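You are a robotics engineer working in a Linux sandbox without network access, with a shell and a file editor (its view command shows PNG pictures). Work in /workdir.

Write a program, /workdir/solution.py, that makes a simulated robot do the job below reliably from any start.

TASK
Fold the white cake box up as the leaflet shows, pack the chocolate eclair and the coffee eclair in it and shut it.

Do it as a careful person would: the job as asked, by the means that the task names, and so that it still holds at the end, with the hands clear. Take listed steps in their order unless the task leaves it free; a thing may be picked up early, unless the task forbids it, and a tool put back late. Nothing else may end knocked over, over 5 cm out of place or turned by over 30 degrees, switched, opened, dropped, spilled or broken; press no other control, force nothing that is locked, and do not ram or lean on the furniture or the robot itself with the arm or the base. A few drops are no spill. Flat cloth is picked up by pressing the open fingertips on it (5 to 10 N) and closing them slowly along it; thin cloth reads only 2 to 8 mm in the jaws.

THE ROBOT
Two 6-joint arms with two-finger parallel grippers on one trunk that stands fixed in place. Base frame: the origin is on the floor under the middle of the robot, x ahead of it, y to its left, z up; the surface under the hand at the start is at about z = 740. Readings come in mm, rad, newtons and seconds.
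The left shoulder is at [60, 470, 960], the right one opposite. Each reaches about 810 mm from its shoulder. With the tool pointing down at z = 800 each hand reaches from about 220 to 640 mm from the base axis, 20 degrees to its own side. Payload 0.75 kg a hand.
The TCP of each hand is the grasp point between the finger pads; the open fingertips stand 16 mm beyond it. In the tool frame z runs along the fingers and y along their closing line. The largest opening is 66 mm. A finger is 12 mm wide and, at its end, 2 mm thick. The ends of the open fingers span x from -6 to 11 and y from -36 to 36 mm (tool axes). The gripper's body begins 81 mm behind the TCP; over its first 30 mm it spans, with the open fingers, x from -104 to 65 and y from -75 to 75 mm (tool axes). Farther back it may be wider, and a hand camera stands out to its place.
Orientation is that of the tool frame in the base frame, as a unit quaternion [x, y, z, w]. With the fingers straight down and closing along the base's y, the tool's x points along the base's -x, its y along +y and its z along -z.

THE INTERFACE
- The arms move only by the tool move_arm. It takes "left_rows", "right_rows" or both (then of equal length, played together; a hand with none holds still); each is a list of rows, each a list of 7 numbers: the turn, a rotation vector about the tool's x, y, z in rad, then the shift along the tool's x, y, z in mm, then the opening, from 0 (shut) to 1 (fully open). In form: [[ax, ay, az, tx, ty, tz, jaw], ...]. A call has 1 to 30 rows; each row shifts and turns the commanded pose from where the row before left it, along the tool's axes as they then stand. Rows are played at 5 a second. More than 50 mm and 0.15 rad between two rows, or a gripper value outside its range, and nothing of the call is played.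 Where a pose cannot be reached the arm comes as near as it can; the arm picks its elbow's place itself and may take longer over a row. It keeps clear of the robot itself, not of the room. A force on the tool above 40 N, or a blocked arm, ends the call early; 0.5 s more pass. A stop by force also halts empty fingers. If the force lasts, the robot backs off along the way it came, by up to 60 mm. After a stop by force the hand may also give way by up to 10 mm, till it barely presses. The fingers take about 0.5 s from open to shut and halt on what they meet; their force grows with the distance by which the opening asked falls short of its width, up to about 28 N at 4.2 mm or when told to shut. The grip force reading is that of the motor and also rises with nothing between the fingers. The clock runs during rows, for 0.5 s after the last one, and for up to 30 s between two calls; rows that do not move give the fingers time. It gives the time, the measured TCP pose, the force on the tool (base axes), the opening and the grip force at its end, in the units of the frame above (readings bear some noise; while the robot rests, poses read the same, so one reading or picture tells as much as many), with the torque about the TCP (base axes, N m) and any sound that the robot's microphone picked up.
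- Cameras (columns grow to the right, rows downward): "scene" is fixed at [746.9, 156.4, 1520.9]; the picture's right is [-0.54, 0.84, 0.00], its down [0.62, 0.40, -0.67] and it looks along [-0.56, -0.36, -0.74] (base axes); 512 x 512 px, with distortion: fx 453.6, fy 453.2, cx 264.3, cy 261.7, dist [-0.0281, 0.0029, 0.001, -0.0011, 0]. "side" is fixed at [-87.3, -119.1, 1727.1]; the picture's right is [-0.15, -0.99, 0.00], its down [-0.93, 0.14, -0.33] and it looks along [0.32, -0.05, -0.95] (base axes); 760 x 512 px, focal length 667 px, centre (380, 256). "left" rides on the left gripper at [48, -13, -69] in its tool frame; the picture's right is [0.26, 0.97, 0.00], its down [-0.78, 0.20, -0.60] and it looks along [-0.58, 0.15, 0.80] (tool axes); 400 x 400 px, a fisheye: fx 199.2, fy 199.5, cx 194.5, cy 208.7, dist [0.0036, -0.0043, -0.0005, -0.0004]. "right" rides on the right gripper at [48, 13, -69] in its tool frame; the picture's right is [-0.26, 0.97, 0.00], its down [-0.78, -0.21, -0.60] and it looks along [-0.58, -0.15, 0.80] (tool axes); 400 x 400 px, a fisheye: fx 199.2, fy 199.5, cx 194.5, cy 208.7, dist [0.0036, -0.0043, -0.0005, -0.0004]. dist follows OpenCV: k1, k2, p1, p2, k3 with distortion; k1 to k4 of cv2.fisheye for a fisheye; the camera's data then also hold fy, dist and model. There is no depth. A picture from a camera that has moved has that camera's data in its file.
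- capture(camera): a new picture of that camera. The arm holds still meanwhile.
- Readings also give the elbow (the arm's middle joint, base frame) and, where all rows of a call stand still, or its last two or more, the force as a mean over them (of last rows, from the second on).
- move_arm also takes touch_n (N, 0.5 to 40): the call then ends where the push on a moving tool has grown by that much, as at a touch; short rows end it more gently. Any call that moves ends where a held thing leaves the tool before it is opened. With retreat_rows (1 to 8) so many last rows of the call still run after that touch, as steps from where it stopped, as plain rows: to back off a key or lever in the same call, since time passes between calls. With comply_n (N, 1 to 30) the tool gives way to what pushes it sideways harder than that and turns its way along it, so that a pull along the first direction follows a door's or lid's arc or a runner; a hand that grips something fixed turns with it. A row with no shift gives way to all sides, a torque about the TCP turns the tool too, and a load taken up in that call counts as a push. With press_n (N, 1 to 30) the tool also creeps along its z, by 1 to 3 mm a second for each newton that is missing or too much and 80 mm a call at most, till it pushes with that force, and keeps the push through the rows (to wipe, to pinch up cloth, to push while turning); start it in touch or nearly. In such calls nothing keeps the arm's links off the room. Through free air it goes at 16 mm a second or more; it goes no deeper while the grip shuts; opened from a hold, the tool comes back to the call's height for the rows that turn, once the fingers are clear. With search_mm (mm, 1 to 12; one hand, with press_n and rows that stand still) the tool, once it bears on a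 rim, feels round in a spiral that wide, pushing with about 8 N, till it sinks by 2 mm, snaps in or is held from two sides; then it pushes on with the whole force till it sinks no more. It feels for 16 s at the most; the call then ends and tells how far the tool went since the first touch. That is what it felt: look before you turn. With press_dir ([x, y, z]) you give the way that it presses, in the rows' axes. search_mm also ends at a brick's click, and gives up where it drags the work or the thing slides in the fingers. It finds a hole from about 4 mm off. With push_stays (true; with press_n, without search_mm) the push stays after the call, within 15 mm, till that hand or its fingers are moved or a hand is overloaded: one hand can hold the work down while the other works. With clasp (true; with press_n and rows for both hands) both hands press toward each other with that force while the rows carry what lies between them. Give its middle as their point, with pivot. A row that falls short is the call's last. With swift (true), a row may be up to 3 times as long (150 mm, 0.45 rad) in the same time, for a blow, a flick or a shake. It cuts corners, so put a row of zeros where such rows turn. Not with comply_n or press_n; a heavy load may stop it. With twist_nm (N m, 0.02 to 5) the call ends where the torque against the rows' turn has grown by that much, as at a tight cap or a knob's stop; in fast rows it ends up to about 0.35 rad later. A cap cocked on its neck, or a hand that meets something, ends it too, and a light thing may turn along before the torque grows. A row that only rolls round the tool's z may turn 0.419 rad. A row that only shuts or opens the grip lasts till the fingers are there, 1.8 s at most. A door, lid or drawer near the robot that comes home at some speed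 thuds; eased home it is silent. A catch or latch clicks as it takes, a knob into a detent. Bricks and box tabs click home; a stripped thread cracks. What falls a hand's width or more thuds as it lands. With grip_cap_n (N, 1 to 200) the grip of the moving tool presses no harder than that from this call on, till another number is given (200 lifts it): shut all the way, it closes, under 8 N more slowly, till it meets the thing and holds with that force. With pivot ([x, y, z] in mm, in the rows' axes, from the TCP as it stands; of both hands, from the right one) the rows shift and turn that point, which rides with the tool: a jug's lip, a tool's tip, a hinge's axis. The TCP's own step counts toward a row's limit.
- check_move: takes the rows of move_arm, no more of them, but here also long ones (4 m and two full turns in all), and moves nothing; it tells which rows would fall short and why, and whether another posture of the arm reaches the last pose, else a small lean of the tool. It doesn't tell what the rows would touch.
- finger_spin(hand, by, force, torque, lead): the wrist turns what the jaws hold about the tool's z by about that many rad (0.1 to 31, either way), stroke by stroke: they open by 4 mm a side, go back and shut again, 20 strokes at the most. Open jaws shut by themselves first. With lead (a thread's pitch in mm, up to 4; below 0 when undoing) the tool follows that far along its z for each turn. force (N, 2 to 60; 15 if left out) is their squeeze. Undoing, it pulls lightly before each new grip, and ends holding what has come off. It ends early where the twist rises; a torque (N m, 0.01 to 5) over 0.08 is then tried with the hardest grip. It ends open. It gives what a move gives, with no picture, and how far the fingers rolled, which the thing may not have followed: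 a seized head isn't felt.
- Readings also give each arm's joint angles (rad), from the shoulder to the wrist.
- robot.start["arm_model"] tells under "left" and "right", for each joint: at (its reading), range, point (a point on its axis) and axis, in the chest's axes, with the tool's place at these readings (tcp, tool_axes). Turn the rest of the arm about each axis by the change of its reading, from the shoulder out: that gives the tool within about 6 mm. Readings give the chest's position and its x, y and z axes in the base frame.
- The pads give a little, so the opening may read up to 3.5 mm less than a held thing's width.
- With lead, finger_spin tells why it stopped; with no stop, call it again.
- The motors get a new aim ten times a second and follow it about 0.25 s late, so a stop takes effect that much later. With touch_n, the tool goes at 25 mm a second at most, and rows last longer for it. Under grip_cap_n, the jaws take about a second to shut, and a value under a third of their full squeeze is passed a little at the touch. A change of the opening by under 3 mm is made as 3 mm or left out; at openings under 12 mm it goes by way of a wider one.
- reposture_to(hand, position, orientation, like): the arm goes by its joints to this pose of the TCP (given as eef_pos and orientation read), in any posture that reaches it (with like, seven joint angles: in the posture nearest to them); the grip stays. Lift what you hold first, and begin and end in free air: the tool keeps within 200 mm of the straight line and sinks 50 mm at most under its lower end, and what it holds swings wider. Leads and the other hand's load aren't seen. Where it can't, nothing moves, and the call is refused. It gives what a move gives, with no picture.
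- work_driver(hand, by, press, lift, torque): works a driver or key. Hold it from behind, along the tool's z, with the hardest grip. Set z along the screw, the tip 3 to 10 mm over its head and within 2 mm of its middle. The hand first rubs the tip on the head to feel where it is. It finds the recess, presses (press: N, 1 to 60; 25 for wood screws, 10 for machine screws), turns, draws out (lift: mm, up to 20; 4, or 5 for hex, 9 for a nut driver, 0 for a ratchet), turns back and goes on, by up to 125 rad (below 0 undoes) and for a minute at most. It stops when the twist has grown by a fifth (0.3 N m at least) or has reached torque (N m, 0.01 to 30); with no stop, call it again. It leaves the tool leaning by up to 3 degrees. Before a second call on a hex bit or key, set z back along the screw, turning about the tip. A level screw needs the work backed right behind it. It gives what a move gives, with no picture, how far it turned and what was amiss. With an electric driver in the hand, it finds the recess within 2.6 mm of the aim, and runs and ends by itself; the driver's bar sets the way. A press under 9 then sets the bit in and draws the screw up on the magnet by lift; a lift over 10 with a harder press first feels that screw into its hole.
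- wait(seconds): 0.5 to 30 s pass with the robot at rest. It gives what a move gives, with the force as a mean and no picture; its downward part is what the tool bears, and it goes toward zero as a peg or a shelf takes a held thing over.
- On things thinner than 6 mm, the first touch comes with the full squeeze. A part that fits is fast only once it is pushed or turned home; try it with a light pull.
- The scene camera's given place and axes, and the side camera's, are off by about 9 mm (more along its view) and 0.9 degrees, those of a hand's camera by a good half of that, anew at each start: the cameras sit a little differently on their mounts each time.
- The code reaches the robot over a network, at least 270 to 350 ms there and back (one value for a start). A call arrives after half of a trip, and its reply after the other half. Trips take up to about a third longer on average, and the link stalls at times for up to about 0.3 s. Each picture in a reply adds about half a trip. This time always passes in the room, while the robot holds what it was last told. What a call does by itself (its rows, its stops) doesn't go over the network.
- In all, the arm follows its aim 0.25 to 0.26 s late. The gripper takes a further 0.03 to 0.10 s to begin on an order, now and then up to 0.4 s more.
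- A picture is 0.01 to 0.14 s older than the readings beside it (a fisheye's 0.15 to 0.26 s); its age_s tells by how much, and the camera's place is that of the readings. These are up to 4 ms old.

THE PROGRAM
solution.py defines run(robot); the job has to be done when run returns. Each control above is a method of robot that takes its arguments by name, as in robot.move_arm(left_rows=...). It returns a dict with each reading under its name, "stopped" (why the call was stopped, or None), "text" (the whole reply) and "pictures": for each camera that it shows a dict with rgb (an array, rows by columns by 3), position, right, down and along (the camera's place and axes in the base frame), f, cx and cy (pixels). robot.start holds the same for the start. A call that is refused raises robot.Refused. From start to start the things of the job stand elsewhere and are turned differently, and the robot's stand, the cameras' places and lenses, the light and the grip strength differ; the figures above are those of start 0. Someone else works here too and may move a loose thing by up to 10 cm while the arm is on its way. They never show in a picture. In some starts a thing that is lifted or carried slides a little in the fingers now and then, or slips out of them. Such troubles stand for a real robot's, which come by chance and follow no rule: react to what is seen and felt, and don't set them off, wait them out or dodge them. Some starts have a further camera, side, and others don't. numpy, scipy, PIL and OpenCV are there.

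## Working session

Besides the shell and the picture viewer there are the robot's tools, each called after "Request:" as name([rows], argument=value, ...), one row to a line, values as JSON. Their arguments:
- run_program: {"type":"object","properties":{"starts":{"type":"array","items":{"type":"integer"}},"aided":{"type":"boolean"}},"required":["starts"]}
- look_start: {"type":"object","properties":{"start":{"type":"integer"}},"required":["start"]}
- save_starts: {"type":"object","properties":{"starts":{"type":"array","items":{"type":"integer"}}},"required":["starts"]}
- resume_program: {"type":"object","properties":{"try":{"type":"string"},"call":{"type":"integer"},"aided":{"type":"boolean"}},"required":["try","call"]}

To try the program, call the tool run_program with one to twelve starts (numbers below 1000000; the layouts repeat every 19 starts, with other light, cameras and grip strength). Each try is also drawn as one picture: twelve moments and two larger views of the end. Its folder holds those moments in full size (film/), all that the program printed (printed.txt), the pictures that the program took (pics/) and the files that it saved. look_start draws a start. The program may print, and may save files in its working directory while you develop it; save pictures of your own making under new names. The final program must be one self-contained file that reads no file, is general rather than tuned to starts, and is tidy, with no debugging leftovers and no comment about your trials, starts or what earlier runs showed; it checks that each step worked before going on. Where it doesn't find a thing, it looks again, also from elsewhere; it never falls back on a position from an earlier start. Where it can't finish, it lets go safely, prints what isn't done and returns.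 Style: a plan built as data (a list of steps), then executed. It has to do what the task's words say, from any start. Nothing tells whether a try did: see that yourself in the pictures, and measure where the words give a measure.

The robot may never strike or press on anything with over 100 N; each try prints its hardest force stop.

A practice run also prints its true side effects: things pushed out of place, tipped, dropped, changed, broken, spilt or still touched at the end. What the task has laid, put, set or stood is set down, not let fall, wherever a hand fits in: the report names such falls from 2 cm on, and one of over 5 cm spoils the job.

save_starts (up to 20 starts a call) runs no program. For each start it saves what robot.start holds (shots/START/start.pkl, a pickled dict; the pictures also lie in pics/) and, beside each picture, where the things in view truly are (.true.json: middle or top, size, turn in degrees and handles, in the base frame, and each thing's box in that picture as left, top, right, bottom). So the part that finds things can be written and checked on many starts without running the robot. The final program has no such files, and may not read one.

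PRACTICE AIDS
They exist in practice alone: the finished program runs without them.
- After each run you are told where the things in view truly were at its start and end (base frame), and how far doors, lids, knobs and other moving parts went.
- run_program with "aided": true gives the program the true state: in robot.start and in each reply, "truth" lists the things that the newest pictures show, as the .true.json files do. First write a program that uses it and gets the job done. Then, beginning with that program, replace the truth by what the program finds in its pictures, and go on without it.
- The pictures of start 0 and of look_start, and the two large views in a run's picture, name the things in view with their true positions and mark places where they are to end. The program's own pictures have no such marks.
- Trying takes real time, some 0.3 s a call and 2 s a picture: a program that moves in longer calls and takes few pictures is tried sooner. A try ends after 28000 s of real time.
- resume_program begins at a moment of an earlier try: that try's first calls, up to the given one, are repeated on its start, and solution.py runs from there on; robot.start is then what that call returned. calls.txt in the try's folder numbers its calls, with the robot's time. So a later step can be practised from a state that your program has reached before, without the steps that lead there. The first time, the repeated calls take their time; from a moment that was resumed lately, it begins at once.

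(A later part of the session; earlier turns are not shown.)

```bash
        (bench.leaflet, leaflet), (bench.tray, tray) = find_leaflet(seated, bench.box), find_tray(seated, bench.box)
        if leaflet > 30 and tray > 0.25:
            return {name: sightings[name][1] for name in bench.fixed if name in sightings}
    raise Blocked("the blank, the leaflet or the tray is not in sight")


def calibration_pose(bench, hand, point, yaw, lean, distance):
    R, camera = down(yaw, lean), inv(TIP) @ MOUNT[hand]
    T = pose(R, apply(on_table(bench.box.place), [*point, 0]) - R @ apply(camera, Z * distance))
    T = at_height(T, max(T[2, 3], TABLE + 80))
    inward = unit((SHOULDER[hand] - T[:3, 3]) * [1, 1, 0])
    while np.linalg.norm(bench.arms[hand].stretch(T)) > REACH - 10:
        T = shifted(T, 5 * inward)
    while bench.room(apply(T, HAND_POINTS))[0] < 40:
        T = shifted(T, [-4, 0, 4])
    return T


def survey(bench):
    """Finds the things, and calibrates both arms and all cameras on the flat blank."""
    fixed = look_round(bench)
    mounts, sightings = {}, []
    for hand in HANDS[::-1]:
        bench.park(other(hand))
        shots = []
        for way in CALIBRATION_VIEWS[hand]:
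            bench.travel(hand, calibration_pose(bench, hand, *way), SPAN, 75, rest=3)
            shots.append((bench.view(hand, (0.08, 20.0)), bench.arms[hand].q))
        bench.park(hand)
        mounts[hand] = fit_mount(hand, [view.picture for view, _ in shots])
        found = [(q, sight_blank(view, bench.box.place, 90.0)) for view, q in shots]
        found = [(hand, q, *sighting[1:]) for q, sighting in found if sighting]
        if len(found) < 3:
            raise Blocked(f"the {hand} hand's camera saw too little of the blank")
        sightings += found
    arms, place = calibrate(mounts, sightings, bench.box.place)
    for hand, arm in bench.arms.items():
        arm.offsets, arm.mount = arms[hand]
        arm.rebase()
    change = on_table(place) @ inv(on_table(bench.box.place))
    bench.leaflet, bench.tray = (place_of(change @ on_table(thing)) for thing in (bench.leaflet, bench.tray))
    bench.fixed = {name: on_table(place) @ camera for name, camera in fixed.items()}
    bench.box = Box(place)
    bench.observe(*HANDS)
    if np.linalg.norm(bench.box.place - place) > 8:
        raise Blocked("the blank was moved meanwhile")
    bench.calibrated = True
E
cat > dev/ops.py <<'E'


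# ---------------------------------------------------------------- standing a wall up with one hand


class Wall:
    """A wall that the right hand folds up alone, one finger on the floor inside it and one outside.

    Its frame lies on the crease, with x outward. bend is how far the hand tilts with the wall in its jaws."""

    def __init__(self, name, u, v, heading, height, yaw, bend=None):
        self.name, self.height, self.yaw, self.bend = name, height, yaw, bend
        self.frame = pose(turn_z(heading), [u, v, 0])

    def astride(self, tilt, gap, inset, z=BOARD, jaws=None):
        """The inner finger stands inset before the crease, and the outer one gap from it, tilt degrees up."""
        T = self.frame @ by_finger(down(self.yaw, (tilt, 0)), (-inset, 0, z), np.sign(self.yaw), gap)
        return T, gap if jaws is None else jaws

    def gripped(self, tilt, radius, gap=0):
        """The wall is in the jaws, radius from the crease, and leans inward by tilt."""
        return self.frame @ pose(rot(-Y * np.radians(tilt)), Z * BOARD / 2) @ pose(down(self.yaw), Z * radius), gap

    def squeezed(self, angle, squeeze=2.0):
        """The inner finger stands well inside, and the outer one bends the wall over to the angle."""
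        c, s = np.cos(np.radians(angle)), np.sin(np.radians(angle))
        x, z = 46 + 31 * c + 1.5 * s, 31 * s - 1.5 * c - 1.5
        return self.astride(np.degrees(np.arctan2(z, x)), np.hypot(x, z), 46, jaws=np.hypot(x, z) - squeeze)

    def lookout(self):
        return self.astride(0, 60, 20)[0]

    def poses(self):
        goals = [self.astride(-3, min(SPAN, self.height + 17), 11), self.astride(20, 50, 4), self.astride(42, 45, 3)]
        if self.bend:
            goals += [self.gripped(0, 12), self.gripped(self.bend, 18)]
        return [("right", T) for T, _ in goals]


def land(bench, wall, tilt, gap, inset, push):
    bench.move("right", wall.astride(tilt, gap, inset, 60), rest=0)
    bench.move("right", wall.astride(tilt, gap, inset, 12), step=14)
    bench.settle("right")
    bench.move("right", wall.astride(tilt, gap, inset), step=3, rest=0)
    bench.bear("right", -push * Z, rest=3)


def let_wall_go(bench, wall, tilt, gap, inset):
    here = bench.where("right")
    bench.bear("right", 0 * Z)
    bench.move("right", here, here, wall.astride(tilt, gap, inset, 5), wall.astride(0, gap, inset, 25), rest=0)


def lift_edge(bench, wall, angle, attempt):
    """Catches the flat wall's edge with the outer finger and tilts the hand, which starts the crease."""
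    height, wide = wall.height, min(SPAN, wall.height + 17)
    tilt = -3 + (0, -0.8, 0.7)[attempt % 3] + 0.6 * min(angle, 3)
    bench.box.expect(wall.name, 10, 10)
    land(bench, wall, tilt, wide, 11, 19)
    bench.bear("right", -19 * Z - 6 * wall.frame[:3, 0])
    bench.move("right", wall.astride(tilt, height + 11, 14, jaws=height + 4), step=3, rest=3, grip_cap_n=12)
    bench.move("right", wall.astride(19, height + 9, 14, jaws=height + 4), turn=0.05, rest=22)
    let_wall_go(bench, wall, 19, wide, 8)


def lift_further(bench, wall, angle):
    """With the inner finger in the crease, swings the wall higher by its edge."""
    inset, tilt, rest, cap, push = (6, 26, 14, 10, 17) if angle < 13 else (4, 42, 28, 12, 14)
    gap = inset + wall.height * np.cos(np.radians(angle)) + (1.5 - 0.087 * wall.height) * np.sin(np.radians(angle))
    wide = min(SPAN, gap + 12)
    bench.box.expect(wall.name, angle + 12, 12)
    land(bench, wall, 0, wide, inset, push)
    bench.move("right", wall.astride(0, gap, inset, jaws=gap - 9), rest=5, grip_cap_n=cap)
    gap = bench.arms["right"].width + 1.5 - inset
    bench.move("right", wall.astride(tilt, gap, 3, jaws=gap - 9), turn=0.05, rest=rest)
    let_wall_go(bench, wall, tilt, wide, 3)


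def bend_in_jaws(bench, wall, angle):
    """Shuts the jaws on the half-raised wall and holds it beyond upright, since card springs back."""
    gap = wall.height * np.cos(np.radians(min(angle, 80))) + 14
    bench.box.expect(wall.name, 0.6 * (88 + wall.bend), 14)
    bench.move("right", wall.astride(0, gap, 3, 60), rest=0)
    bench.move("right", wall.astride(0, gap, 3, 9), step=14)
    bench.move("right", wall.astride(0, 3, 3, 11, jaws=0), step=1.5, rest=3, grip_cap_n=28)
    radius = max(18.0, bench.arms["right"].tip()[2, 3] - TABLE)
    bench.bear("right", -3 * Z)
    bench.trace("right", [wall.gripped(tilt, radius) for tilt in (*np.arange(0, wall.bend, 3.5), wall.bend)], rest=2)
    bench.wait(9)
    bench.bear("right", 0 * Z)
    bench.move("right", *[wall.gripped(tilt, radius) for tilt in np.linspace(wall.bend, 0, 9)])
    bench.move("right", wall.gripped(0, radius, 30), wall.gripped(0, 70, 30), rest=0)


def bend_flat(bench, wall):
    """Lays the wall nearly flat on the panel it hangs on, so that it springs back to upright."""
    bench.box.expect(wall.name, 88, 12)
    bench.move("right", wall.astride(15, SPAN, 36, 60), rest=0)
    bench.move("right", wall.astride(15, SPAN, 36, 12), step=14)
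    bench.settle("right")
    bench.move("right", wall.astride(15, SPAN, 46, 10), wall.astride(15, SPAN, 46), step=4, rest=0)
    bench.bear("right", -22 * Z, rest=3)
    bench.move("right", wall.astride(20, 62, 46), rest=0, grip_cap_n=28)
    bench.trace("right", [wall.squeezed(angle) for angle in range(80, 169, 4)], rest=3)
    bench.wait(8)
    bench.move("right", *[wall.squeezed(angle, 0) for angle in range(168, 100, -12)], rest=0)
    here = bench.where("right")
    bench.bear("right", 0 * Z)
    bench.move("right", here, here, wall.astride(25, SPAN, 46, 8), wall.astride(15, SPAN, 46, 70), rest=0)


def raise_wall(bench, attempt, wall):
    """One stage of standing a wall up, chosen by how far up it is."""
    bench.park("left")
    bench.inspect("right", wall.lookout(), SPAN)
    angle = max(0.0, bench.box.angles[wall.name]) + (4 if wall.name == "inner" else 0)
    if angle < 12:
        lift_edge(bench, wall, angle, attempt)
    elif angle < 39:
        lift_further(bench, wall, angle)
    elif angle > 58 and "wing" in wall.name:
        bend_flat(bench, wall)
    else:
        bend_in_jaws(bench, wall, angle)
    bench.inspect("right", wall.lookout(), SPAN)


# ---------------------------------------------------------------- the ears


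class Ear:
    """An ear of a standing side wall, swung inward between the half-open fingers of one hand."""

    def __init__(self, name, hand, lean, gap):
        self.name, self.hand, self.lean, self.gap = name, hand, lean, gap
        self.corner = np.array([1 if "far" in name else -1, 1 if "front" in name else -1, 0])

    def axes(self, angle):
        """The ear's direction from its crease, and the way it is pushed."""
        c, s = np.cos(np.radians(angle)), np.sin(np.radians(angle))
        return self.corner * [-s, c, 0], self.corner * [-c, -s, 0]

    def forked(self, angle, z=17.0, play=0.0):
        along, push = self.axes(angle)
        R = down(self.corner[0] * self.corner[1] * (angle - 90), self.lean)
        point = 83.3 * self.corner + Z * z + 44 * along - (BOARD / 2 + play) * push
        return by_finger(R, point, -np.sign(R[:, 1] @ push), self.gap), self.gap

    def prodded(self, angle, z=32.0, play=0.0):
        along, push = self.axes(angle)
        return pose(down(0, (0, 18)), self.corner * [82.5, 83.3, 0] + Z * z + 40 * along - (9 + play) * push), 0

    def poses(self):
        return [(self.hand, self.forked(angle)[0]) for angle in (0, 45, 90, 132)]


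def fold_ear(bench, attempt, ear):
    hand, loose = ear.hand, ear.gap / 2
    bench.inspect(hand, ear.forked(0)[0], ear.gap)
    first = float(np.clip(bench.box.angles[ear.name], 0, 80))
    bench.box.expect(ear.name, 74, 25)
    bench.move(hand, ear.forked(first, 87, loose), rest=0)
    bench.move(hand, ear.forked(first, 55, loose), step=14)
    bench.settle(hand)
    bench.move(hand, ear.forked(first, 17, loose), step=10)
    bench.trace(hand, [ear.forked(angle) for angle in np.arange(first, 136, 3)])
    bench.wait(8)
    bench.trace(hand, [ear.forked(angle, 17, loose * min(1, (135 - angle) / 30)) for angle in range(135, 80, -6)])
    bench.move(hand, ear.forked(81, 75, loose), step=14, rest=0)
    bench.inspect(hand, ear.forked(90)[0])


def overfold_ears(bench, attempt, ears):
    """Bends the back ears far in, so that they stand square and leave the back wall room."""
    bench.inspect("right", ears[0].prodded(70)[0], 0)
    for ear in ears:
        bench.box.expect(ear.name, 90, 6)
        bench.move("right", ear.prodded(66, 100, 5), rest=0)
        bench.move("right", ear.prodded(66, 32, 5), step=14)
        bench.trace("right", [ear.prodded(angle) for angle in range(70, 156, 5)], rest=25)
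        bench.trace("right", [ear.prodded(angle) for angle in range(150, 69, -10)])
        bench.move("right", ear.prodded(70, 100), rest=0)
    bench.inspect("right", ears[-1].prodded(70)[0])


# ---------------------------------------------------------------- the front wall


def scoop(v, z):
    """The left hand's lower finger, aslant, at a point before the front wall."""
    return by_finger(down(0, (0, -45)), (-10, v, z), 1, SPAN), SPAN


def on_front(angle, radius):
    c, s = np.cos(np.radians(angle)), np.sin(np.radians(angle))
    return scoop(86.6 + radius * c + 1.5 * s, 1.5 + radius * s)


def raise_front(bench, attempt):
    """Slides a finger under the raised inner wall and swings the front wall up."""
    bench.inspect("left", scoop(192, 0)[0], SPAN)
    bench.box.expect("front", 40, 14)
    bench.box.expect("top", 6, 2)
    bench.move("left", scoop(196, 12), step=14)
    bench.settle("left")
    bench.move("left", scoop(188, 4), scoop(148, 4), step=3, rest=2)
    bench.trace("left", [on_front(angle, 60 - 0.16 * angle) for angle in range(3, 93, 2)], rest=3)
    bench.wait(8)
    bench.trace("left", [on_front(angle, 45) for angle in range(90, 40, -6)], rest=0)
    bench.move("left", scoop(150, 35), scoop(185, 45), step=8, rest=0)
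    bench.inspect("left", rolling(160, 0, 30, 48, 0)[0], 48)


def rolling(v, z, tilt, gap, lean):
    """The left hand's upper finger at a point of the roll; the lower one stays outside the front wall."""
    return by_finger(down(0, (lean, -tilt)), (-15, v, z), -1, gap), gap


ROLL = [(100, 80, 30, 48, 0), (66, 78, 28, 48, 0), (50, 56, 22, 46, 5), (52, 38, 18, 38, 10), (60, 26, 14, 29, 14),
        (70, 20, 10, 18, 18), (77, 18, 6, 11, 22)]
PINCH = pose(down(0, (27, 0)), [-22, 82.5, 15])


def on_roll(u, v, z, lean=(-18, 20)):
    return pose(down(-90, lean), [u, v, z]), 0


def press_roll(bench, u, v, lean, force):
    bench.move("right", on_roll(u, v, 68, lean), step=12, grip_cap_n=200)
    bench.settle("right")
    bench.move("right", on_roll(u, v, 54, lean), step=2.5, rest=0)
    bench.bear("right", -force * Z, rest=16)
    bench.bear("right", 0 * Z, rest=3)
    bench.move("right", on_roll(u, v, 75, lean), step=12, rest=0)


def roll_front(bench, attempt):
    """Rolls the inner wall over the ears, pinches it to the front wall and presses its tabs into their slots."""
    bench.inspect("left", rolling(160, 0, 30, 48, 0)[0], 48)
    _, v, z = apply(panel_poses(bench.box.angles)["inner"], [0, 188.5, 0])
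    v = max(v + 12, 125.0)
    bench.move("left", rolling(v + 5, z + 25, 30, 48, 0), rolling(v, max(z - 11, 66.0), 30, 48, 0), step=10)
    bench.settle("left")
    for name, angle, doubt in (("front", 80, 20), ("top", 50, 3), ("inner", 120, 20)):
        bench.box.expect(name, angle, doubt)
    bench.seen_from = None
    for key in ROLL:
        bench.follow("left", bench.arms["left"].course([bench.world(rolling(*key))], 2, 0.02), grip_cap_n=200)
    bench.move("left", (PINCH, 8), step=2, turn=0.03, rest=4)
    for name in ("far side", "near side", "far front ear", "near front ear", "front"):
        bench.box.expect(name, 89, 3)
    bench.box.expect("top", 60, 1)
    bench.box.expect("inner", 120, 1)
    bench.bear("right", 0 * Z, rest=2)
    bench.holder = None
    bench.move("right", shifted(bench.where("right"), [0, -20, 70]), rest=0)
    clicks = bench.clicks
    for v in (80, 78, 82):
        bench.move("right", on_roll(60, 50, 110), rest=3)
        bench.observe("right")
        press_roll(bench, 60, v, (-18, 20), 29)
        if bench.clicks > clicks:
            break
    bench.move("right", on_roll(30, -40, HOVER), rest=0)
    bench.move("left", (bench.where("left"), 30), rest=3)
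    bench.park("left")
    for name, angle, doubt in (("front", 89, 15), ("top", 82, 1), ("inner", 98, 15)):
        bench.box.expect(name, angle, doubt)
    bench.inspect("right", on_roll(0, 80, 0, (0, -4))[0], 0)
    if bench.box.angles["front"] > 80:
        press_roll(bench, 0, 80, (0, -4), 27)
        bench.box.expect("front", 89, 15)
        bench.inspect("right", on_roll(0, 80, 0, (0, -4))[0])


# ---------------------------------------------------------------- the back wall and the lid


def lid_point(back, lid, length, off):
    """A point so far along the lid from its crease, and so far off its outer face."""
    return apply(panel_poses({"back": back, "lid": lid})["lid"], [0, -135.5 - length, -off])


def behind_lid(back, lid, length, tilt, off, gap=0):
    """The right hand's upper fingertip at a point of the lid's outer face."""
    return by_finger(down(0, (0, tilt)), lid_point(back, lid, length, off), 1, gap), gap


def lid_course(keys, gap, step):
    course = []
    for a, b in zip(np.array(keys, float), np.array(keys[1:], float)):
        distance, angle = apart(behind_lid(*a, gap)[0], behind_lid(*b, gap)[0])
        count = int(max(distance / step, angle / 0.05, 1))
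        course += [behind_lid(*(a + (b - a) * k / count), gap) for k in range(1, count + 1)]
    return course


def on_flap(lift, flap, gap, off=0.0):
    """The lid's flap is between the jaws, with the lid lifted by so many degrees."""
    frame = panel_poses({"back": 0.45 * lift, "lid": 0.55 * lift, "flap": flap})["flap"]
    return frame @ pose(rot(X * np.pi / 2) @ down(), [0, -313.1 - off, BOARD / 2]), gap


def from_behind(v, z, tilt=50, gap=0):
    return pose(down(0, (0, tilt)), [0, v, z]), gap


def lift_lid(bench, attempt):
    """Lifts the lid by its flap till it stays off the table, so that a finger fits under it."""
    flap = bench.box.angles["flap"]
    bench.inspect("right", on_flap(0, 80, 0)[0], 30)
    first = max(0.0, bench.box.angles["back"] + bench.box.angles["lid"])
    bench.box.expect("back", 11, 8)
    bench.box.expect("lid", 6, 8)
    bench.move("right", on_flap(first, flap, 30, 60), rest=0)
    bench.move("right", on_flap(first, flap, 30), step=14)
    bench.settle("right")
    bench.move("right", on_flap(first, flap, 0), rest=3, grip_cap_n=20)
    bench.trace("right", [on_flap(lift, flap, 0) for lift in np.arange(first, 49, 2.5)], rest=30)
    bench.trace("right", [on_flap(lift, flap, 0) for lift in range(45, 20, -3)])
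    bench.move("right", on_flap(20, flap, 30), on_flap(20, flap, 30, 60), rest=0)
    bench.inspect("right", from_behind(-340, 0, 20)[0])


BACK_UP = [(3, 7, 128, 50, 2), (25, 25, 115, 62, 2), (45, 28, 70, 62, 2), (70, 28, 40, 60, 2), (92, 32, 30, 55, 1)]


def raise_back(bench, attempt):
    """Pushes the back wall upright from under the lid."""
    bench.inspect("right", from_behind(-340, 0, 20)[0], 0)
    bench.box.expect("back", 42, 12)
    bench.box.expect("lid", 9, 8)
    bench.move("right", from_behind(-330, 12), rest=0, grip_cap_n=200)
    bench.move("right", from_behind(-262, 12), step=10, rest=0)
    bench.trace("right", lid_course(BACK_UP, 0, 3.5), rest=2)
    bench.wait(8)
    bench.trace("right", lid_course([BACK_UP[-1], (45, 15, 40, 58, 6)], 0, 6), rest=0)
    bench.move("right", from_behind(-300, 80), rest=0)
    bench.inspect("right", from_behind(-300, 0, 20)[0])


def on_corner(lid):
    """The right hand spans the back edge: one finger behind the upright back wall, one on the lid."""
    low, high = np.array([0, -88.3, 42]), lid_point(90, lid, 48, 0)
    _, v, z = high - low
    return pose(down(0, (0, np.degrees(np.arctan2(z, v)))), (low + high) / 2), np.hypot(v, z)


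def shoehorn(v, z):
    """The left hand's fingers as a ramp for the flap, their inner corner at a point."""
    return pose(down(90, (0, -17)), [0, v + 4.6, z - 1.4]), 56


BACKSTOP = pose(down(90, (0, -35)), [0, 90, 43])


def shut_lid(bench, attempt):
    """Swings the lid over against the left hand's backing, tucks the flap in and presses the lid home."""
    bench.park("left")
    bench.inspect("right", from_behind(-300, 0, 20)[0], 64)
    bench.inspect("left", shifted(BACKSTOP, 25 * Y), 56)
    bench.move("left", (shifted(BACKSTOP, [0, 25, 40]), 56), shifted(BACKSTOP, 10 * Y), step=12)
    bench.settle("left")
    bench.move("left", BACKSTOP, step=3)
    back, lid, flap = (bench.box.angles[name] for name in ("back", "lid", "flap"))
    length = next((l for l in range(50, 120, 5) if lid_point(back, lid, l, 18)[2] > 61), 120)
    keys = [(back, lid, length, 60, 18), (back + 3, lid, length, 60, 2), (max(70, back + 6), lid + 8, 40, 55, 2),
            (91, lid + 14, 36, 46, 1), (91, 56, 44, 38, 1), (91, 66, 50, 31, 1)]
    start, gap = behind_lid(*keys[0], 64)
    for name, angle, doubt in (("back", 60, 20), ("lid", 50, 25)):
        bench.box.expect(name, angle, doubt)
    bench.move("right", (shifted(start, [0, -300 - start[1, 3], 25]), gap), rest=0)
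    bench.move("right", start, step=14)
    bench.trace("right", lid_course(keys, 64, 2.5), rest=2)
    bench.move("right", on_corner(67), step=2, turn=0.02, rest=3, grip_cap_n=200)
    bench.move("left", shifted(BACKSTOP, [0, 30, 10]), shoehorn(112, 80), step=12)
    bench.settle("left")
    bench.bear("left", -6 * Y)
    bench.move("left", shoehorn(95, 77), shoehorn(82, 68), shoehorn(69, 62), step=3, rest=2)

    def together(lids, vs, zs):
        bench.play({"left": [bench.world(shoehorn(v, z)) for v, z in zip(vs, zs)],
                    "right": [bench.world(on_corner(angle)) for angle in lids]}, rest=2)

    together(np.linspace(67, 70, 4), [69] * 4, np.linspace(62, 55, 4))
    bench.bear("right", -10 * Z + 3 * Y)
    lids = np.linspace(70, 84, 18)
    together(lids, np.maximum(69, 69 + 1.2 * (lids - 77)), [55] * len(lids))
    bench.bear("left", 0 * Z)
    bench.move("left", shoehorn(100, 66), step=4)
    bench.bear("right", 0 * Z, rest=2)
    bench.move("right", shifted(bench.where("right"), [0, -10, 40]), step=5, rest=0)
    bench.move("right", shifted(bench.where("right"), [0, -120, 40]), rest=0)
    bench.move("left", shoehorn(170, 100), rest=0)
    for name, angle, doubt in (("back", 88, 16), ("lid", 88, 28), ("flap", 88, 3)):
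        bench.box.expect(name, angle, doubt)
    for hand in HANDS:
        bench.park(hand)
    bench.wait(5)
    bench.inspect("left", pose(down(-90, (0, -20)), [0, 150, 0]))
    bench.park("left")


# ---------------------------------------------------------------- the eclairs

SLOTS = [np.array([u, -8.0, BOARD]) for u in (28, -28)]
ECLAIR_GAP = 46.0


def in_box(bench, place):
    """Whether an eclair at this place lies on the box's floor, clear of where the wings and the flap go."""
    corners = apply(inv(on_table(bench.box.place)) @ on_table(place), list(product((-14, 14), (-50, 50), [0])))
    return bool(np.all(np.abs(corners[:, 0]) < 75) and np.all(np.abs(corners[:, 1] + 6) < 76))


def count_packed(bench):
    """Looks into the box and notes the eclairs that lie in it."""
    bench.seen_from = None
    bench.inspect("left", pose(down(-90, (0, -12)), [0, 70, 0]), SPAN)
    view, bench.packed = bench.view("left"), []
    for _ in range(2):
        place, likeness = find_eclair([view], bench.box.place, (64, 48), bench.packed)
        if likeness > 0.4 and in_box(bench, place):
            bench.packed.append(place)


def find_loose_eclair(bench):
    """Looks for an eclair outside the box: over the tray first, then farther round."""
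    for offset, reach in (((0, 0), 120), ((0, -130), 130), ((0, 130), 130), ((90, 0), 130), ((0, -260), 130)):
        centre = bench.tray[:2] + offset
        above = pose(down(-60), [max(centre[0] - 20, 260), centre[1], TABLE + 150])
        bench.travel("left", above, SPAN, HOVER, rest=3)
        place, likeness = find_eclair([bench.view("left")], centre, (reach, reach), bench.packed)
        if likeness > 0.35:
            return place
    raise Blocked("no loose eclair is in sight")


def choose_grasp(bench, place):
    """The hand's pose in the eclair's frame, and the eclair's pose in the box, that suit the arm best."""
    B = on_table(bench.box.place)
    taken = [apply(inv(B), [*packed[:2], TABLE])[0] for packed in bench.packed]
    slots = [max(SLOTS, key=lambda slot: abs(slot[0] - taken[0]))] if taken else SLOTS

    def cost(choice):
        grasp, slot = choice
        u, v, z = apply(slot @ grasp, HAND_POINTS).T
        walls = np.max([z - 54, np.min([78 - np.abs(u), 76 - v, v + 82], 0), v - 92], 0).min()
        pick = on_table(place) @ grasp
        return (bench.strain("left", pick) + bench.strain("left", B @ slot @ grasp) + lack(walls, 8)
                + lack(bench.room(apply(pick, HAND_POINTS))[0], 20) + 4 * grasp[0, 2] ** 2 + grasp[1, 2] ** 2)

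    grasps = [pose(down(yaw, lean), Z * (5 + 0.3 * abs(lean[0])))
              for yaw in (90, -90) for lean in product(range(-18, 19, 6), range(-30, 31, 6))]
    return min(product(grasps, [pose(turn_z(yaw), slot) for slot in slots for yaw in (0, 180)]), key=cost)


def pack_eclair(bench, attempt):
    """Takes one eclair gently by its sides and sets it down in the box."""
    arm = bench.arms["left"]
    bench.park("right")
    place = find_loose_eclair(bench)
    for _ in range(3):
        grasp, slot = choose_grasp(bench, place)
        bench.travel("left", at_height(on_table(place) @ grasp, TABLE + 90), ECLAIR_GAP + 8, HOVER, rest=3)
        seen, likeness = find_eclair([bench.view("left")], place, (24, 24), bench.packed)
        if likeness < 0.35:
            raise Blocked("the eclair is no longer there")
        seen[2] = place[2] + (seen[2] - place[2] + 90) % 180 - 90
        moved, place = np.linalg.norm(seen - place), seen
        if moved < 12:
            break
    on_tray = np.all(np.abs(apply(inv(on_table(bench.tray)), [*place[:2], TABLE])[:2]) < TRAY_HALF)
    pick = shifted(on_table(place) @ grasp, Z * (4 if on_tray else 0))
    bench.go("left", (shifted(pick, 35 * Z), ECLAIR_GAP + 8), step=14)
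    bench.settle("left")
    bench.go("left", pick, step=6)
    bench.settle("left")
    bench.go("left", (pick, 0), rest=8, grip_cap_n=4)
    if not 18 < arm.width < 40:
        raise Blocked("the jaws missed the eclair")
    put = slot @ grasp
    bench.go("left", shifted(pick, 72 * Z), step=10, rest=0, patience=0)
    bench.travel("left", bench.world(shifted(put, 70 * Z)), height=0)
    bench.move("left", shifted(put, 20 * Z), step=10, patience=0)
    bench.settle("left")
    bench.move("left", shifted(put, 1 * Z), step=4, rest=2, patience=0)
    bench.move("left", (bench.where("left"), ECLAIR_GAP), rest=4)
    bench.move("left", shifted(put, 70 * Z), step=10, rest=0)
    count_packed(bench)
E
cat > dev/plan.py <<'E'


# ---------------------------------------------------------------- the plan

# act(bench, attempt, *things) makes one attempt, and done(bench) judges it by what was last seen. poses are
# those that the hands must be able to take (box frame); holder is the hand that pins the box down meanwhile.
Step = namedtuple("Step", "words act things done poses holder tries")


def at_least(**angles):
    return lambda bench: all(bench.box.angles[name.replace("_", " ")] >= angle for name, angle in angles.items())


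def stands(name, angle):
    return lambda bench: bench.box.angles[name] >= angle


def holds(count):
    return lambda bench: len(bench.packed) >= count


def is_shut(bench):
    return bench.box.angles["back"] > 80 and bench.box.angles["back"] + bench.box.angles["lid"] > 174


def taking(hand, *goals):
    return [(hand, goal[0] if isinstance(goal, tuple) else goal) for goal in goals]


def build_plan():
    """The leaflet's steps in their order, with the packing before the last."""
    left_ahead = ("left", pose(down(90, (5, -35)), [0, 60, BOARD]))
    left_inside = ("left", pose(down(90, (5, -33)), [0, 22, BOARD]))
    right_upright = ("right", pose(down(90, (0, 15)), [0, -30, BOARD]))
    right_leaning = ("right", pose(down(-90, (0, 25)), [0, -10, BOARD]))
    sides = [Wall("far side", 81.5, 0, 0, 49, 90, 55), Wall("near side", -81.5, 0, 180, 49, -90, 55)]
    inner = Wall("inner", 0, 135.6, 90, 53, -90)
    wings = [Wall("far wing", 77.2, -232, 0, 40, 90, 25), Wall("near wing", -77.2, -232, 180, 40, -90, 25)]
    flap = Wall("flap", 0, -299.1, -90, 40, 90, 12)
    back_ears = [Ear(f"{side} back ear", "right", (0, 10), 14) for side in SIDES]
    front_ears = [Ear("far front ear", "left", (12, -32), 25), Ear("near front ear", "left", (0, -30), 25)]

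    scooping = taking("left", scoop(196, 4), scoop(148, 4), on_front(92, 45))
    roll = taking("left", *[rolling(*key) for key in ROLL[1:]], PINCH) + taking("right", on_roll(60, 80, 54))
    lifting = taking("right", on_flap(0, 59, 0), on_flap(48, 59, 0), from_behind(-330, 12),
                     *[behind_lid(*key) for key in BACK_UP[1:]])
    packing = taking("left", *[pose(down(90, (0, -24)), slot + 6 * Z) for slot in SLOTS])
    shutting = taking("left", BACKSTOP, shoehorn(69, 55)) + taking("right", behind_lid(42, 9, 50, 60, 18, 64), on_corner(84))
    finishing = lifting + packing + shutting

    return [
        Step("find the things and calibrate", lambda bench, _: survey(bench), (), lambda bench: bench.calibrated,
             [], None, 3),
        *[Step(f"stand the {wall.name} wall up", raise_wall, (wall,), stands(wall.name, 72), wall.poses(), None, 12)
          for wall in sides],
        *[Step(f"fold the {ear.name} in", fold_ear, (ear,), stands(ear.name, 55), ear.poses(), holder, 3)
          for ears, holder in ((back_ears, left_ahead), (front_ears, right_upright)) for ear in ears],
        Step("lift the inner wall's edge", raise_wall, (inner,), stands("inner", 24), inner.poses(), None, 10),
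        Step("raise the front wall", raise_front, (), stands("front", 28), scooping, right_leaning, 3),
        Step("roll the inner wall into its slots", roll_front, (), stands("front", 82), roll, right_leaning, 3),
        *[Step(f"stand the lid's {wall.name} up", raise_wall, (wall,), stands(wall.name, 86), wall.poses(), None, 14)
          for wall in wings],
        Step("stand the lid's flap up", raise_wall, (flap,), stands("flap", 51), flap.poses(), None, 12),
        Step("set the back ears square", overfold_ears, (back_ears,), at_least(far_back_ear=80, near_back_ear=80),
             finishing, left_inside, 2),
        Step("lift the lid off the table", lift_lid, (),
             lambda bench: bench.box.angles["back"] + bench.box.angles["lid"] > 11, finishing, left_inside, 3),
        Step("raise the back wall", raise_back, (), stands("back", 30), finishing, left_inside, 3),
        Step("pack the first eclair", pack_eclair, (), holds(1), packing, None, 5),
        Step("pack the second eclair", pack_eclair, (), holds(2), packing, None, 5),
        Step("shut the lid", shut_lid, (), is_shut, shutting, None, 3),
    ]


def needs(step):
    return step.poses + ([step.holder] if step.holder else [])


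def perform(bench, step, following):
    """Attempts a step till it is seen to be done; False if it never is."""
    for attempt in range(step.tries):
        try:
            if step.poses:
                bench.make_room(needs(step), needs(following))
            bench.hold(step.holder)
            step.act(bench, attempt, *step.things)
        except Blocked as reason:
            print(f"{step.words}: {reason}")
            if not recover(bench):
                continue
        if step.done(bench):
            return True
    return False


def recover(bench):
    """Draws both hands clear and looks at the box afresh; False if that fails too."""
    for _ in range(3):
        try:
            bench.back_off()
            if bench.calibrated:
                bench.observe(*HANDS)
            return True
        except Blocked:
            pass
    return False


def run(robot):
    bench, plan = Bench(robot), build_plan()
    for index, step in enumerate(plan):
        if not perform(bench, step, plan[min(index + 1, len(plan) - 1)]):
            recover(bench)
            print("Not done:", "; ".join(step.words for step in plan[index:]))
            return
    print("The box is folded, packed and shut.")
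E
python3 - <<'E'
p='/workdir/dev/kin.py'; s=open(p).read()
s=s.replace("from itertools","from copy import copy, deepcopy\nfrom itertools")
s=s.replace('''def unit(v):''','''def place_of(T):
    return np.array([T[0, 3], T[1, 3], np.degrees(np.arctan2(T[1, 0], T[0, 0]))])


def unit(v):''')
open(p,'w').write(s)
p='/workdir/dev/model.py'; s=open(p).read()
s=s.replace('''    def polygons(''','''    def rim(self):
        return carried(rim_poses(self.place, self.angles), RIM)

    def polygons(''')
open(p,'w').write(s)
p='/workdir/dev/job.py'; s=open(p).read()
s=s.replace("        self.eclairs, self.packed = [], []","        self.calibrated, self.packed = False, []")
open(p,'w').write(s)
p='/workdir/dev/see.py'; s=open(p).read()
s=s.replace('''def find_leaflet(''','''def prism_faces(place, section, half):
    """The faces of a prism along y, given by its section in x and z, in the base frame."""
    ends = [np.array([(x, y, z) for x, z in section], float) for y in (-half, half)]
    faces = ends + [np.array([ends[0][k - 1], ends[0][k], ends[1][k], ends[1][k - 1]]) for k in range(len(section))]
    return [apply(on_table(place), along_outline(face, 30.0)[0]) for face in faces]


def leaflet_faces(place):
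    top = (LEAFLET_LEAN * LEAFLET_TOP - 4, LEAFLET_TOP + 8)
    return prism_faces(place, [(-6, 0), top, (200, 0)], LEAFLET_HALF + 8)


def tray_faces(place):
    x = TRAY_HALF[0] + 6
    return prism_faces(place, [(-x, 0), (-x, 12), (x, 12), (x, 0)], TRAY_HALF[1] + 6)


def find_leaflet(''')
s=s.replace('''def find_eclair(''','''def find_tray(views, box):
    """The tray's place, searched for beside the blank: no wood within its rim, two eclairs, and wood all round."""
    rim = along_outline(np.array([[-1, -1, 0], [1, -1, 0], [1, 1, 0], [-1, 1, 0]]) * [*TRAY_HALF, 0], 25.0)[0]
    points = np.concatenate([rim * [0.88, 0.87, 0] + 4 * Z, rim * [1.14, 1.17, 0]])
    weights = np.repeat([0.5, -0.5], len(rim)) / len(rim)
    pair = np.concatenate([ECLAIR_PATTERN[0][::3] + X * x for x in (-38, 38)]), np.tile(ECLAIR_PATTERN[1][::3], 2)
    layers = [layer for view in views for layer in ((view, np.minimum(view.white + 1, 1), points, weights),
                                                    (view, view.pastry, *pair))]
    place, score = search(layers, (400, box.place[1] + 400, 0), (180, 170, 84), (12, 12, 12), 3)
    return place, score / len(views)


def find_eclair(''')
open(p,'w').write(s)
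p='/workdir/dev/util.py'; s=open(p).read()
s=s.replace("rig see calib'","rig see calib job ops plan'")
open(p,'w').write(s)
E
cat > /tmp/a.py <<'E'
exec(open('/workdir/dev/util.py').read())
class R:
    class Refused(Exception): pass
plan=build_plan()
ST={'stand the far side wall up':{'far side':84},'stand the near side wall up':{'near side':84},'fold the far back ear in':{'far back ear':78},'fold the near back ear in':{'near back ear':78},'fold the far front ear in':{'far front ear':74},'fold the near front ear in':{'near front ear':74},"lift the inner wall's edge":{'inner':34},'raise the front wall':{'front':40},'roll the inner wall into its slots':{'front':90,'top':84,'inner':96},"stand the lid's far wing up":{'far wing':94},"stand the lid's near wing up":{'near wing':94},"stand the lid's flap up":{'flap':59},'raise the back wall':{'back':42,'lid':9}}
for i in map(int,sys.argv[1:]):
    st=start(i); t=truth(i); tp=tplace(t['white cake box']); good=[]; t0=time.time()
    for cam in ('side','scene','right','left'):
        p=st['pictures'][cam]; v=View(p,camera_pose(p),(0.02,10) if cam in('side','scene') else (0.08,20))
        s=sight_blank(v,tp,80.)
        if s: v.T=inv(on_table(tp)@s[1]); good.append(v)
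    R.start=st; b=Bench(R); b.box=Box(tp); b.leaflet,s1=find_leaflet(good,b.box); b.tray,s2=find_tray(good,b.box)
    e=(tplace(t['chocolate eclair'],0)+tplace(t['coffee eclair'],0))/2
    o=f'{i}: L{b.leaflet.round()} T{(b.tray-e).round()} {s2:.2f} |'
    for k,s in enumerate(plan[1:],1):
        rim=apply(inv(on_table(b.box.place)),b.box.rim())[::3]; c=b.trouble(b.box.place,needs(s),rim)
        if c>=0.4:
            pl=b.best_place(needs(s),needs(plan[min(k+1,len(plan)-1)]),rim); c2=b.trouble(pl,needs(s),rim)
            if c>=c2+0.3: b.box.place=pl; c=c2; o+=f" {k}@{pl[0]:.0f},{pl[1]:.0f},{pl[2]:.0f}"
        if c>0.4: o+=f" !{k}={c:.1f}"
        b.box.angles.update(ST.get(s.words,{}))
    print(o,f'{time.time()-t0:.0f}s',flush=True)
E
python3 /tmp/a.py 0 1 2 3 4 5 6 7 8 9 > /tmp/o1 & python3 /tmp/a.py 10 11 12 13 14 15 16 17 18 > /tmp/o2; wait; cat /tmp/o1 /tmp/o2
```

```text
0: L[ 492. -264.    1.] T[  0.  -1. 181.] 0.60 | 2@375,-175,-4 5@354,-166,0 8@354,-175,-10 11@390,-188,0 13@366,-100,2 !13=0.6 !14=0.6 !15=0.6 16@339,-100,6 12s
1: L[ 544. -146.    2.] T[ -5.  -3. 180.] 0.40 | 2@384,-188,4 5@375,-157,4 13@339,-100,6 7s
2: L[ 582. -268.    0.] T[  0.   0. 178.] 0.52 | 2@384,-188,4 5@375,-157,4 13@339,-100,6 6s
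3: L[ 582. -251.   -2.] T[ -3.  -2. 180.] 0.82 | 2@384,-188,4 5@375,-157,4 8@375,-166,-12 11@390,-188,0 13@345,-100,10 9s
4: L[ 634. -288.    0.] T[  -2.    0. -181.] 0.76 | 3@381,-179,0 5@369,-166,4 9@384,-153,-8 11@390,-188,0 13@339,-100,6 9s
5: L[ 636. -287.    3.] T[ -0.   0. 181.] 0.67 | 3@339,-223,12 5@345,-201,18 6@339,-210,-10 8@354,-223,4 9@360,-166,-10 11@390,-188,0 13@345,-122,10 !13=0.6 !14=0.6 !15=0.6 !16=0.6 !17=0.6 18@369,-153,2 15s
6: L[572. -90.   4.] T[-4.  1.  1.] 0.72 | 2@384,-188,4 5@375,-157,4 13@339,-100,6 7s
7: L[ 520. -184.   -9.] T[ -7.  -2. 180.] 0.68 | 2@384,-153,-10 5@351,-166,0 10@375,-320,12 13@339,-100,6 7s
8: L[ 532. -356.    2.] T[ -1.  -3. 184.] 0.42 | 1@366,-175,-16 2@384,-188,2 5@339,-175,-4 8@381,-210,0 9@384,-153,-8 11@390,-188,0 13@339,-113,12 8s
9: L[ 530. -173.  -11.] T[  1.  -4. 181.] 0.51 | 2@384,-157,-10 5@351,-166,0 8@381,-157,-10 11@390,-188,0 13@339,-113,12 5s
10: L[ 587. -242.   -3.] T[-6.  0.  1.] 0.82 | 2@384,-188,4 5@375,-157,4 13@339,-100,6 5s
11: L[ 581. -233.    3.] T[ -1.  -4. 179.] 0.60 | 2@384,-188,4 5@375,-157,4 13@339,-100,6 5s
12: L[ 487. -100.    4.] T[ -6.  -4. 180.] 0.80 | 2@375,-179,-2 5@366,-157,0 13@339,-100,6 4s
13: L[ 536. -162.   -7.] T[ -3.  -3. 178.] 0.63 | 1@375,-144,-6 7@381,-197,-2 9@381,-153,-6 11@390,-188,0 13@339,-100,6 7s
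14: L[ 550. -205.   -3.] T[ 1. -3.  2.] 0.60 | 1@384,-175,0 5@375,-157,4 13@339,-100,6 5s
15: L[ 627. -256.    1.] T[-1. -1. -2.] 0.67 | 1@384,-188,0 5@375,-157,4 8@339,-144,10 10@411,-122,-8 13@369,-100,16 8s
16: L[ 659. -131.   -7.] T[ -6.  -1. 179.] 0.53 | 2@384,-188,4 5@375,-157,4 13@339,-100,6 6s
17: L[ 562. -293.   -1.] T[-4. -2. -2.] 0.48 | 3@381,-179,0 5@345,-166,-2 8@339,-157,6 10@411,-122,-8 13@339,-109,12 8s
18: L[ 536. -141.   -6.] T[-2. -0.  1.] 0.70 | 2@384,-175,-4 5@375,-153,0 10@420,-135,-12 13@339,-100,6 8s
```

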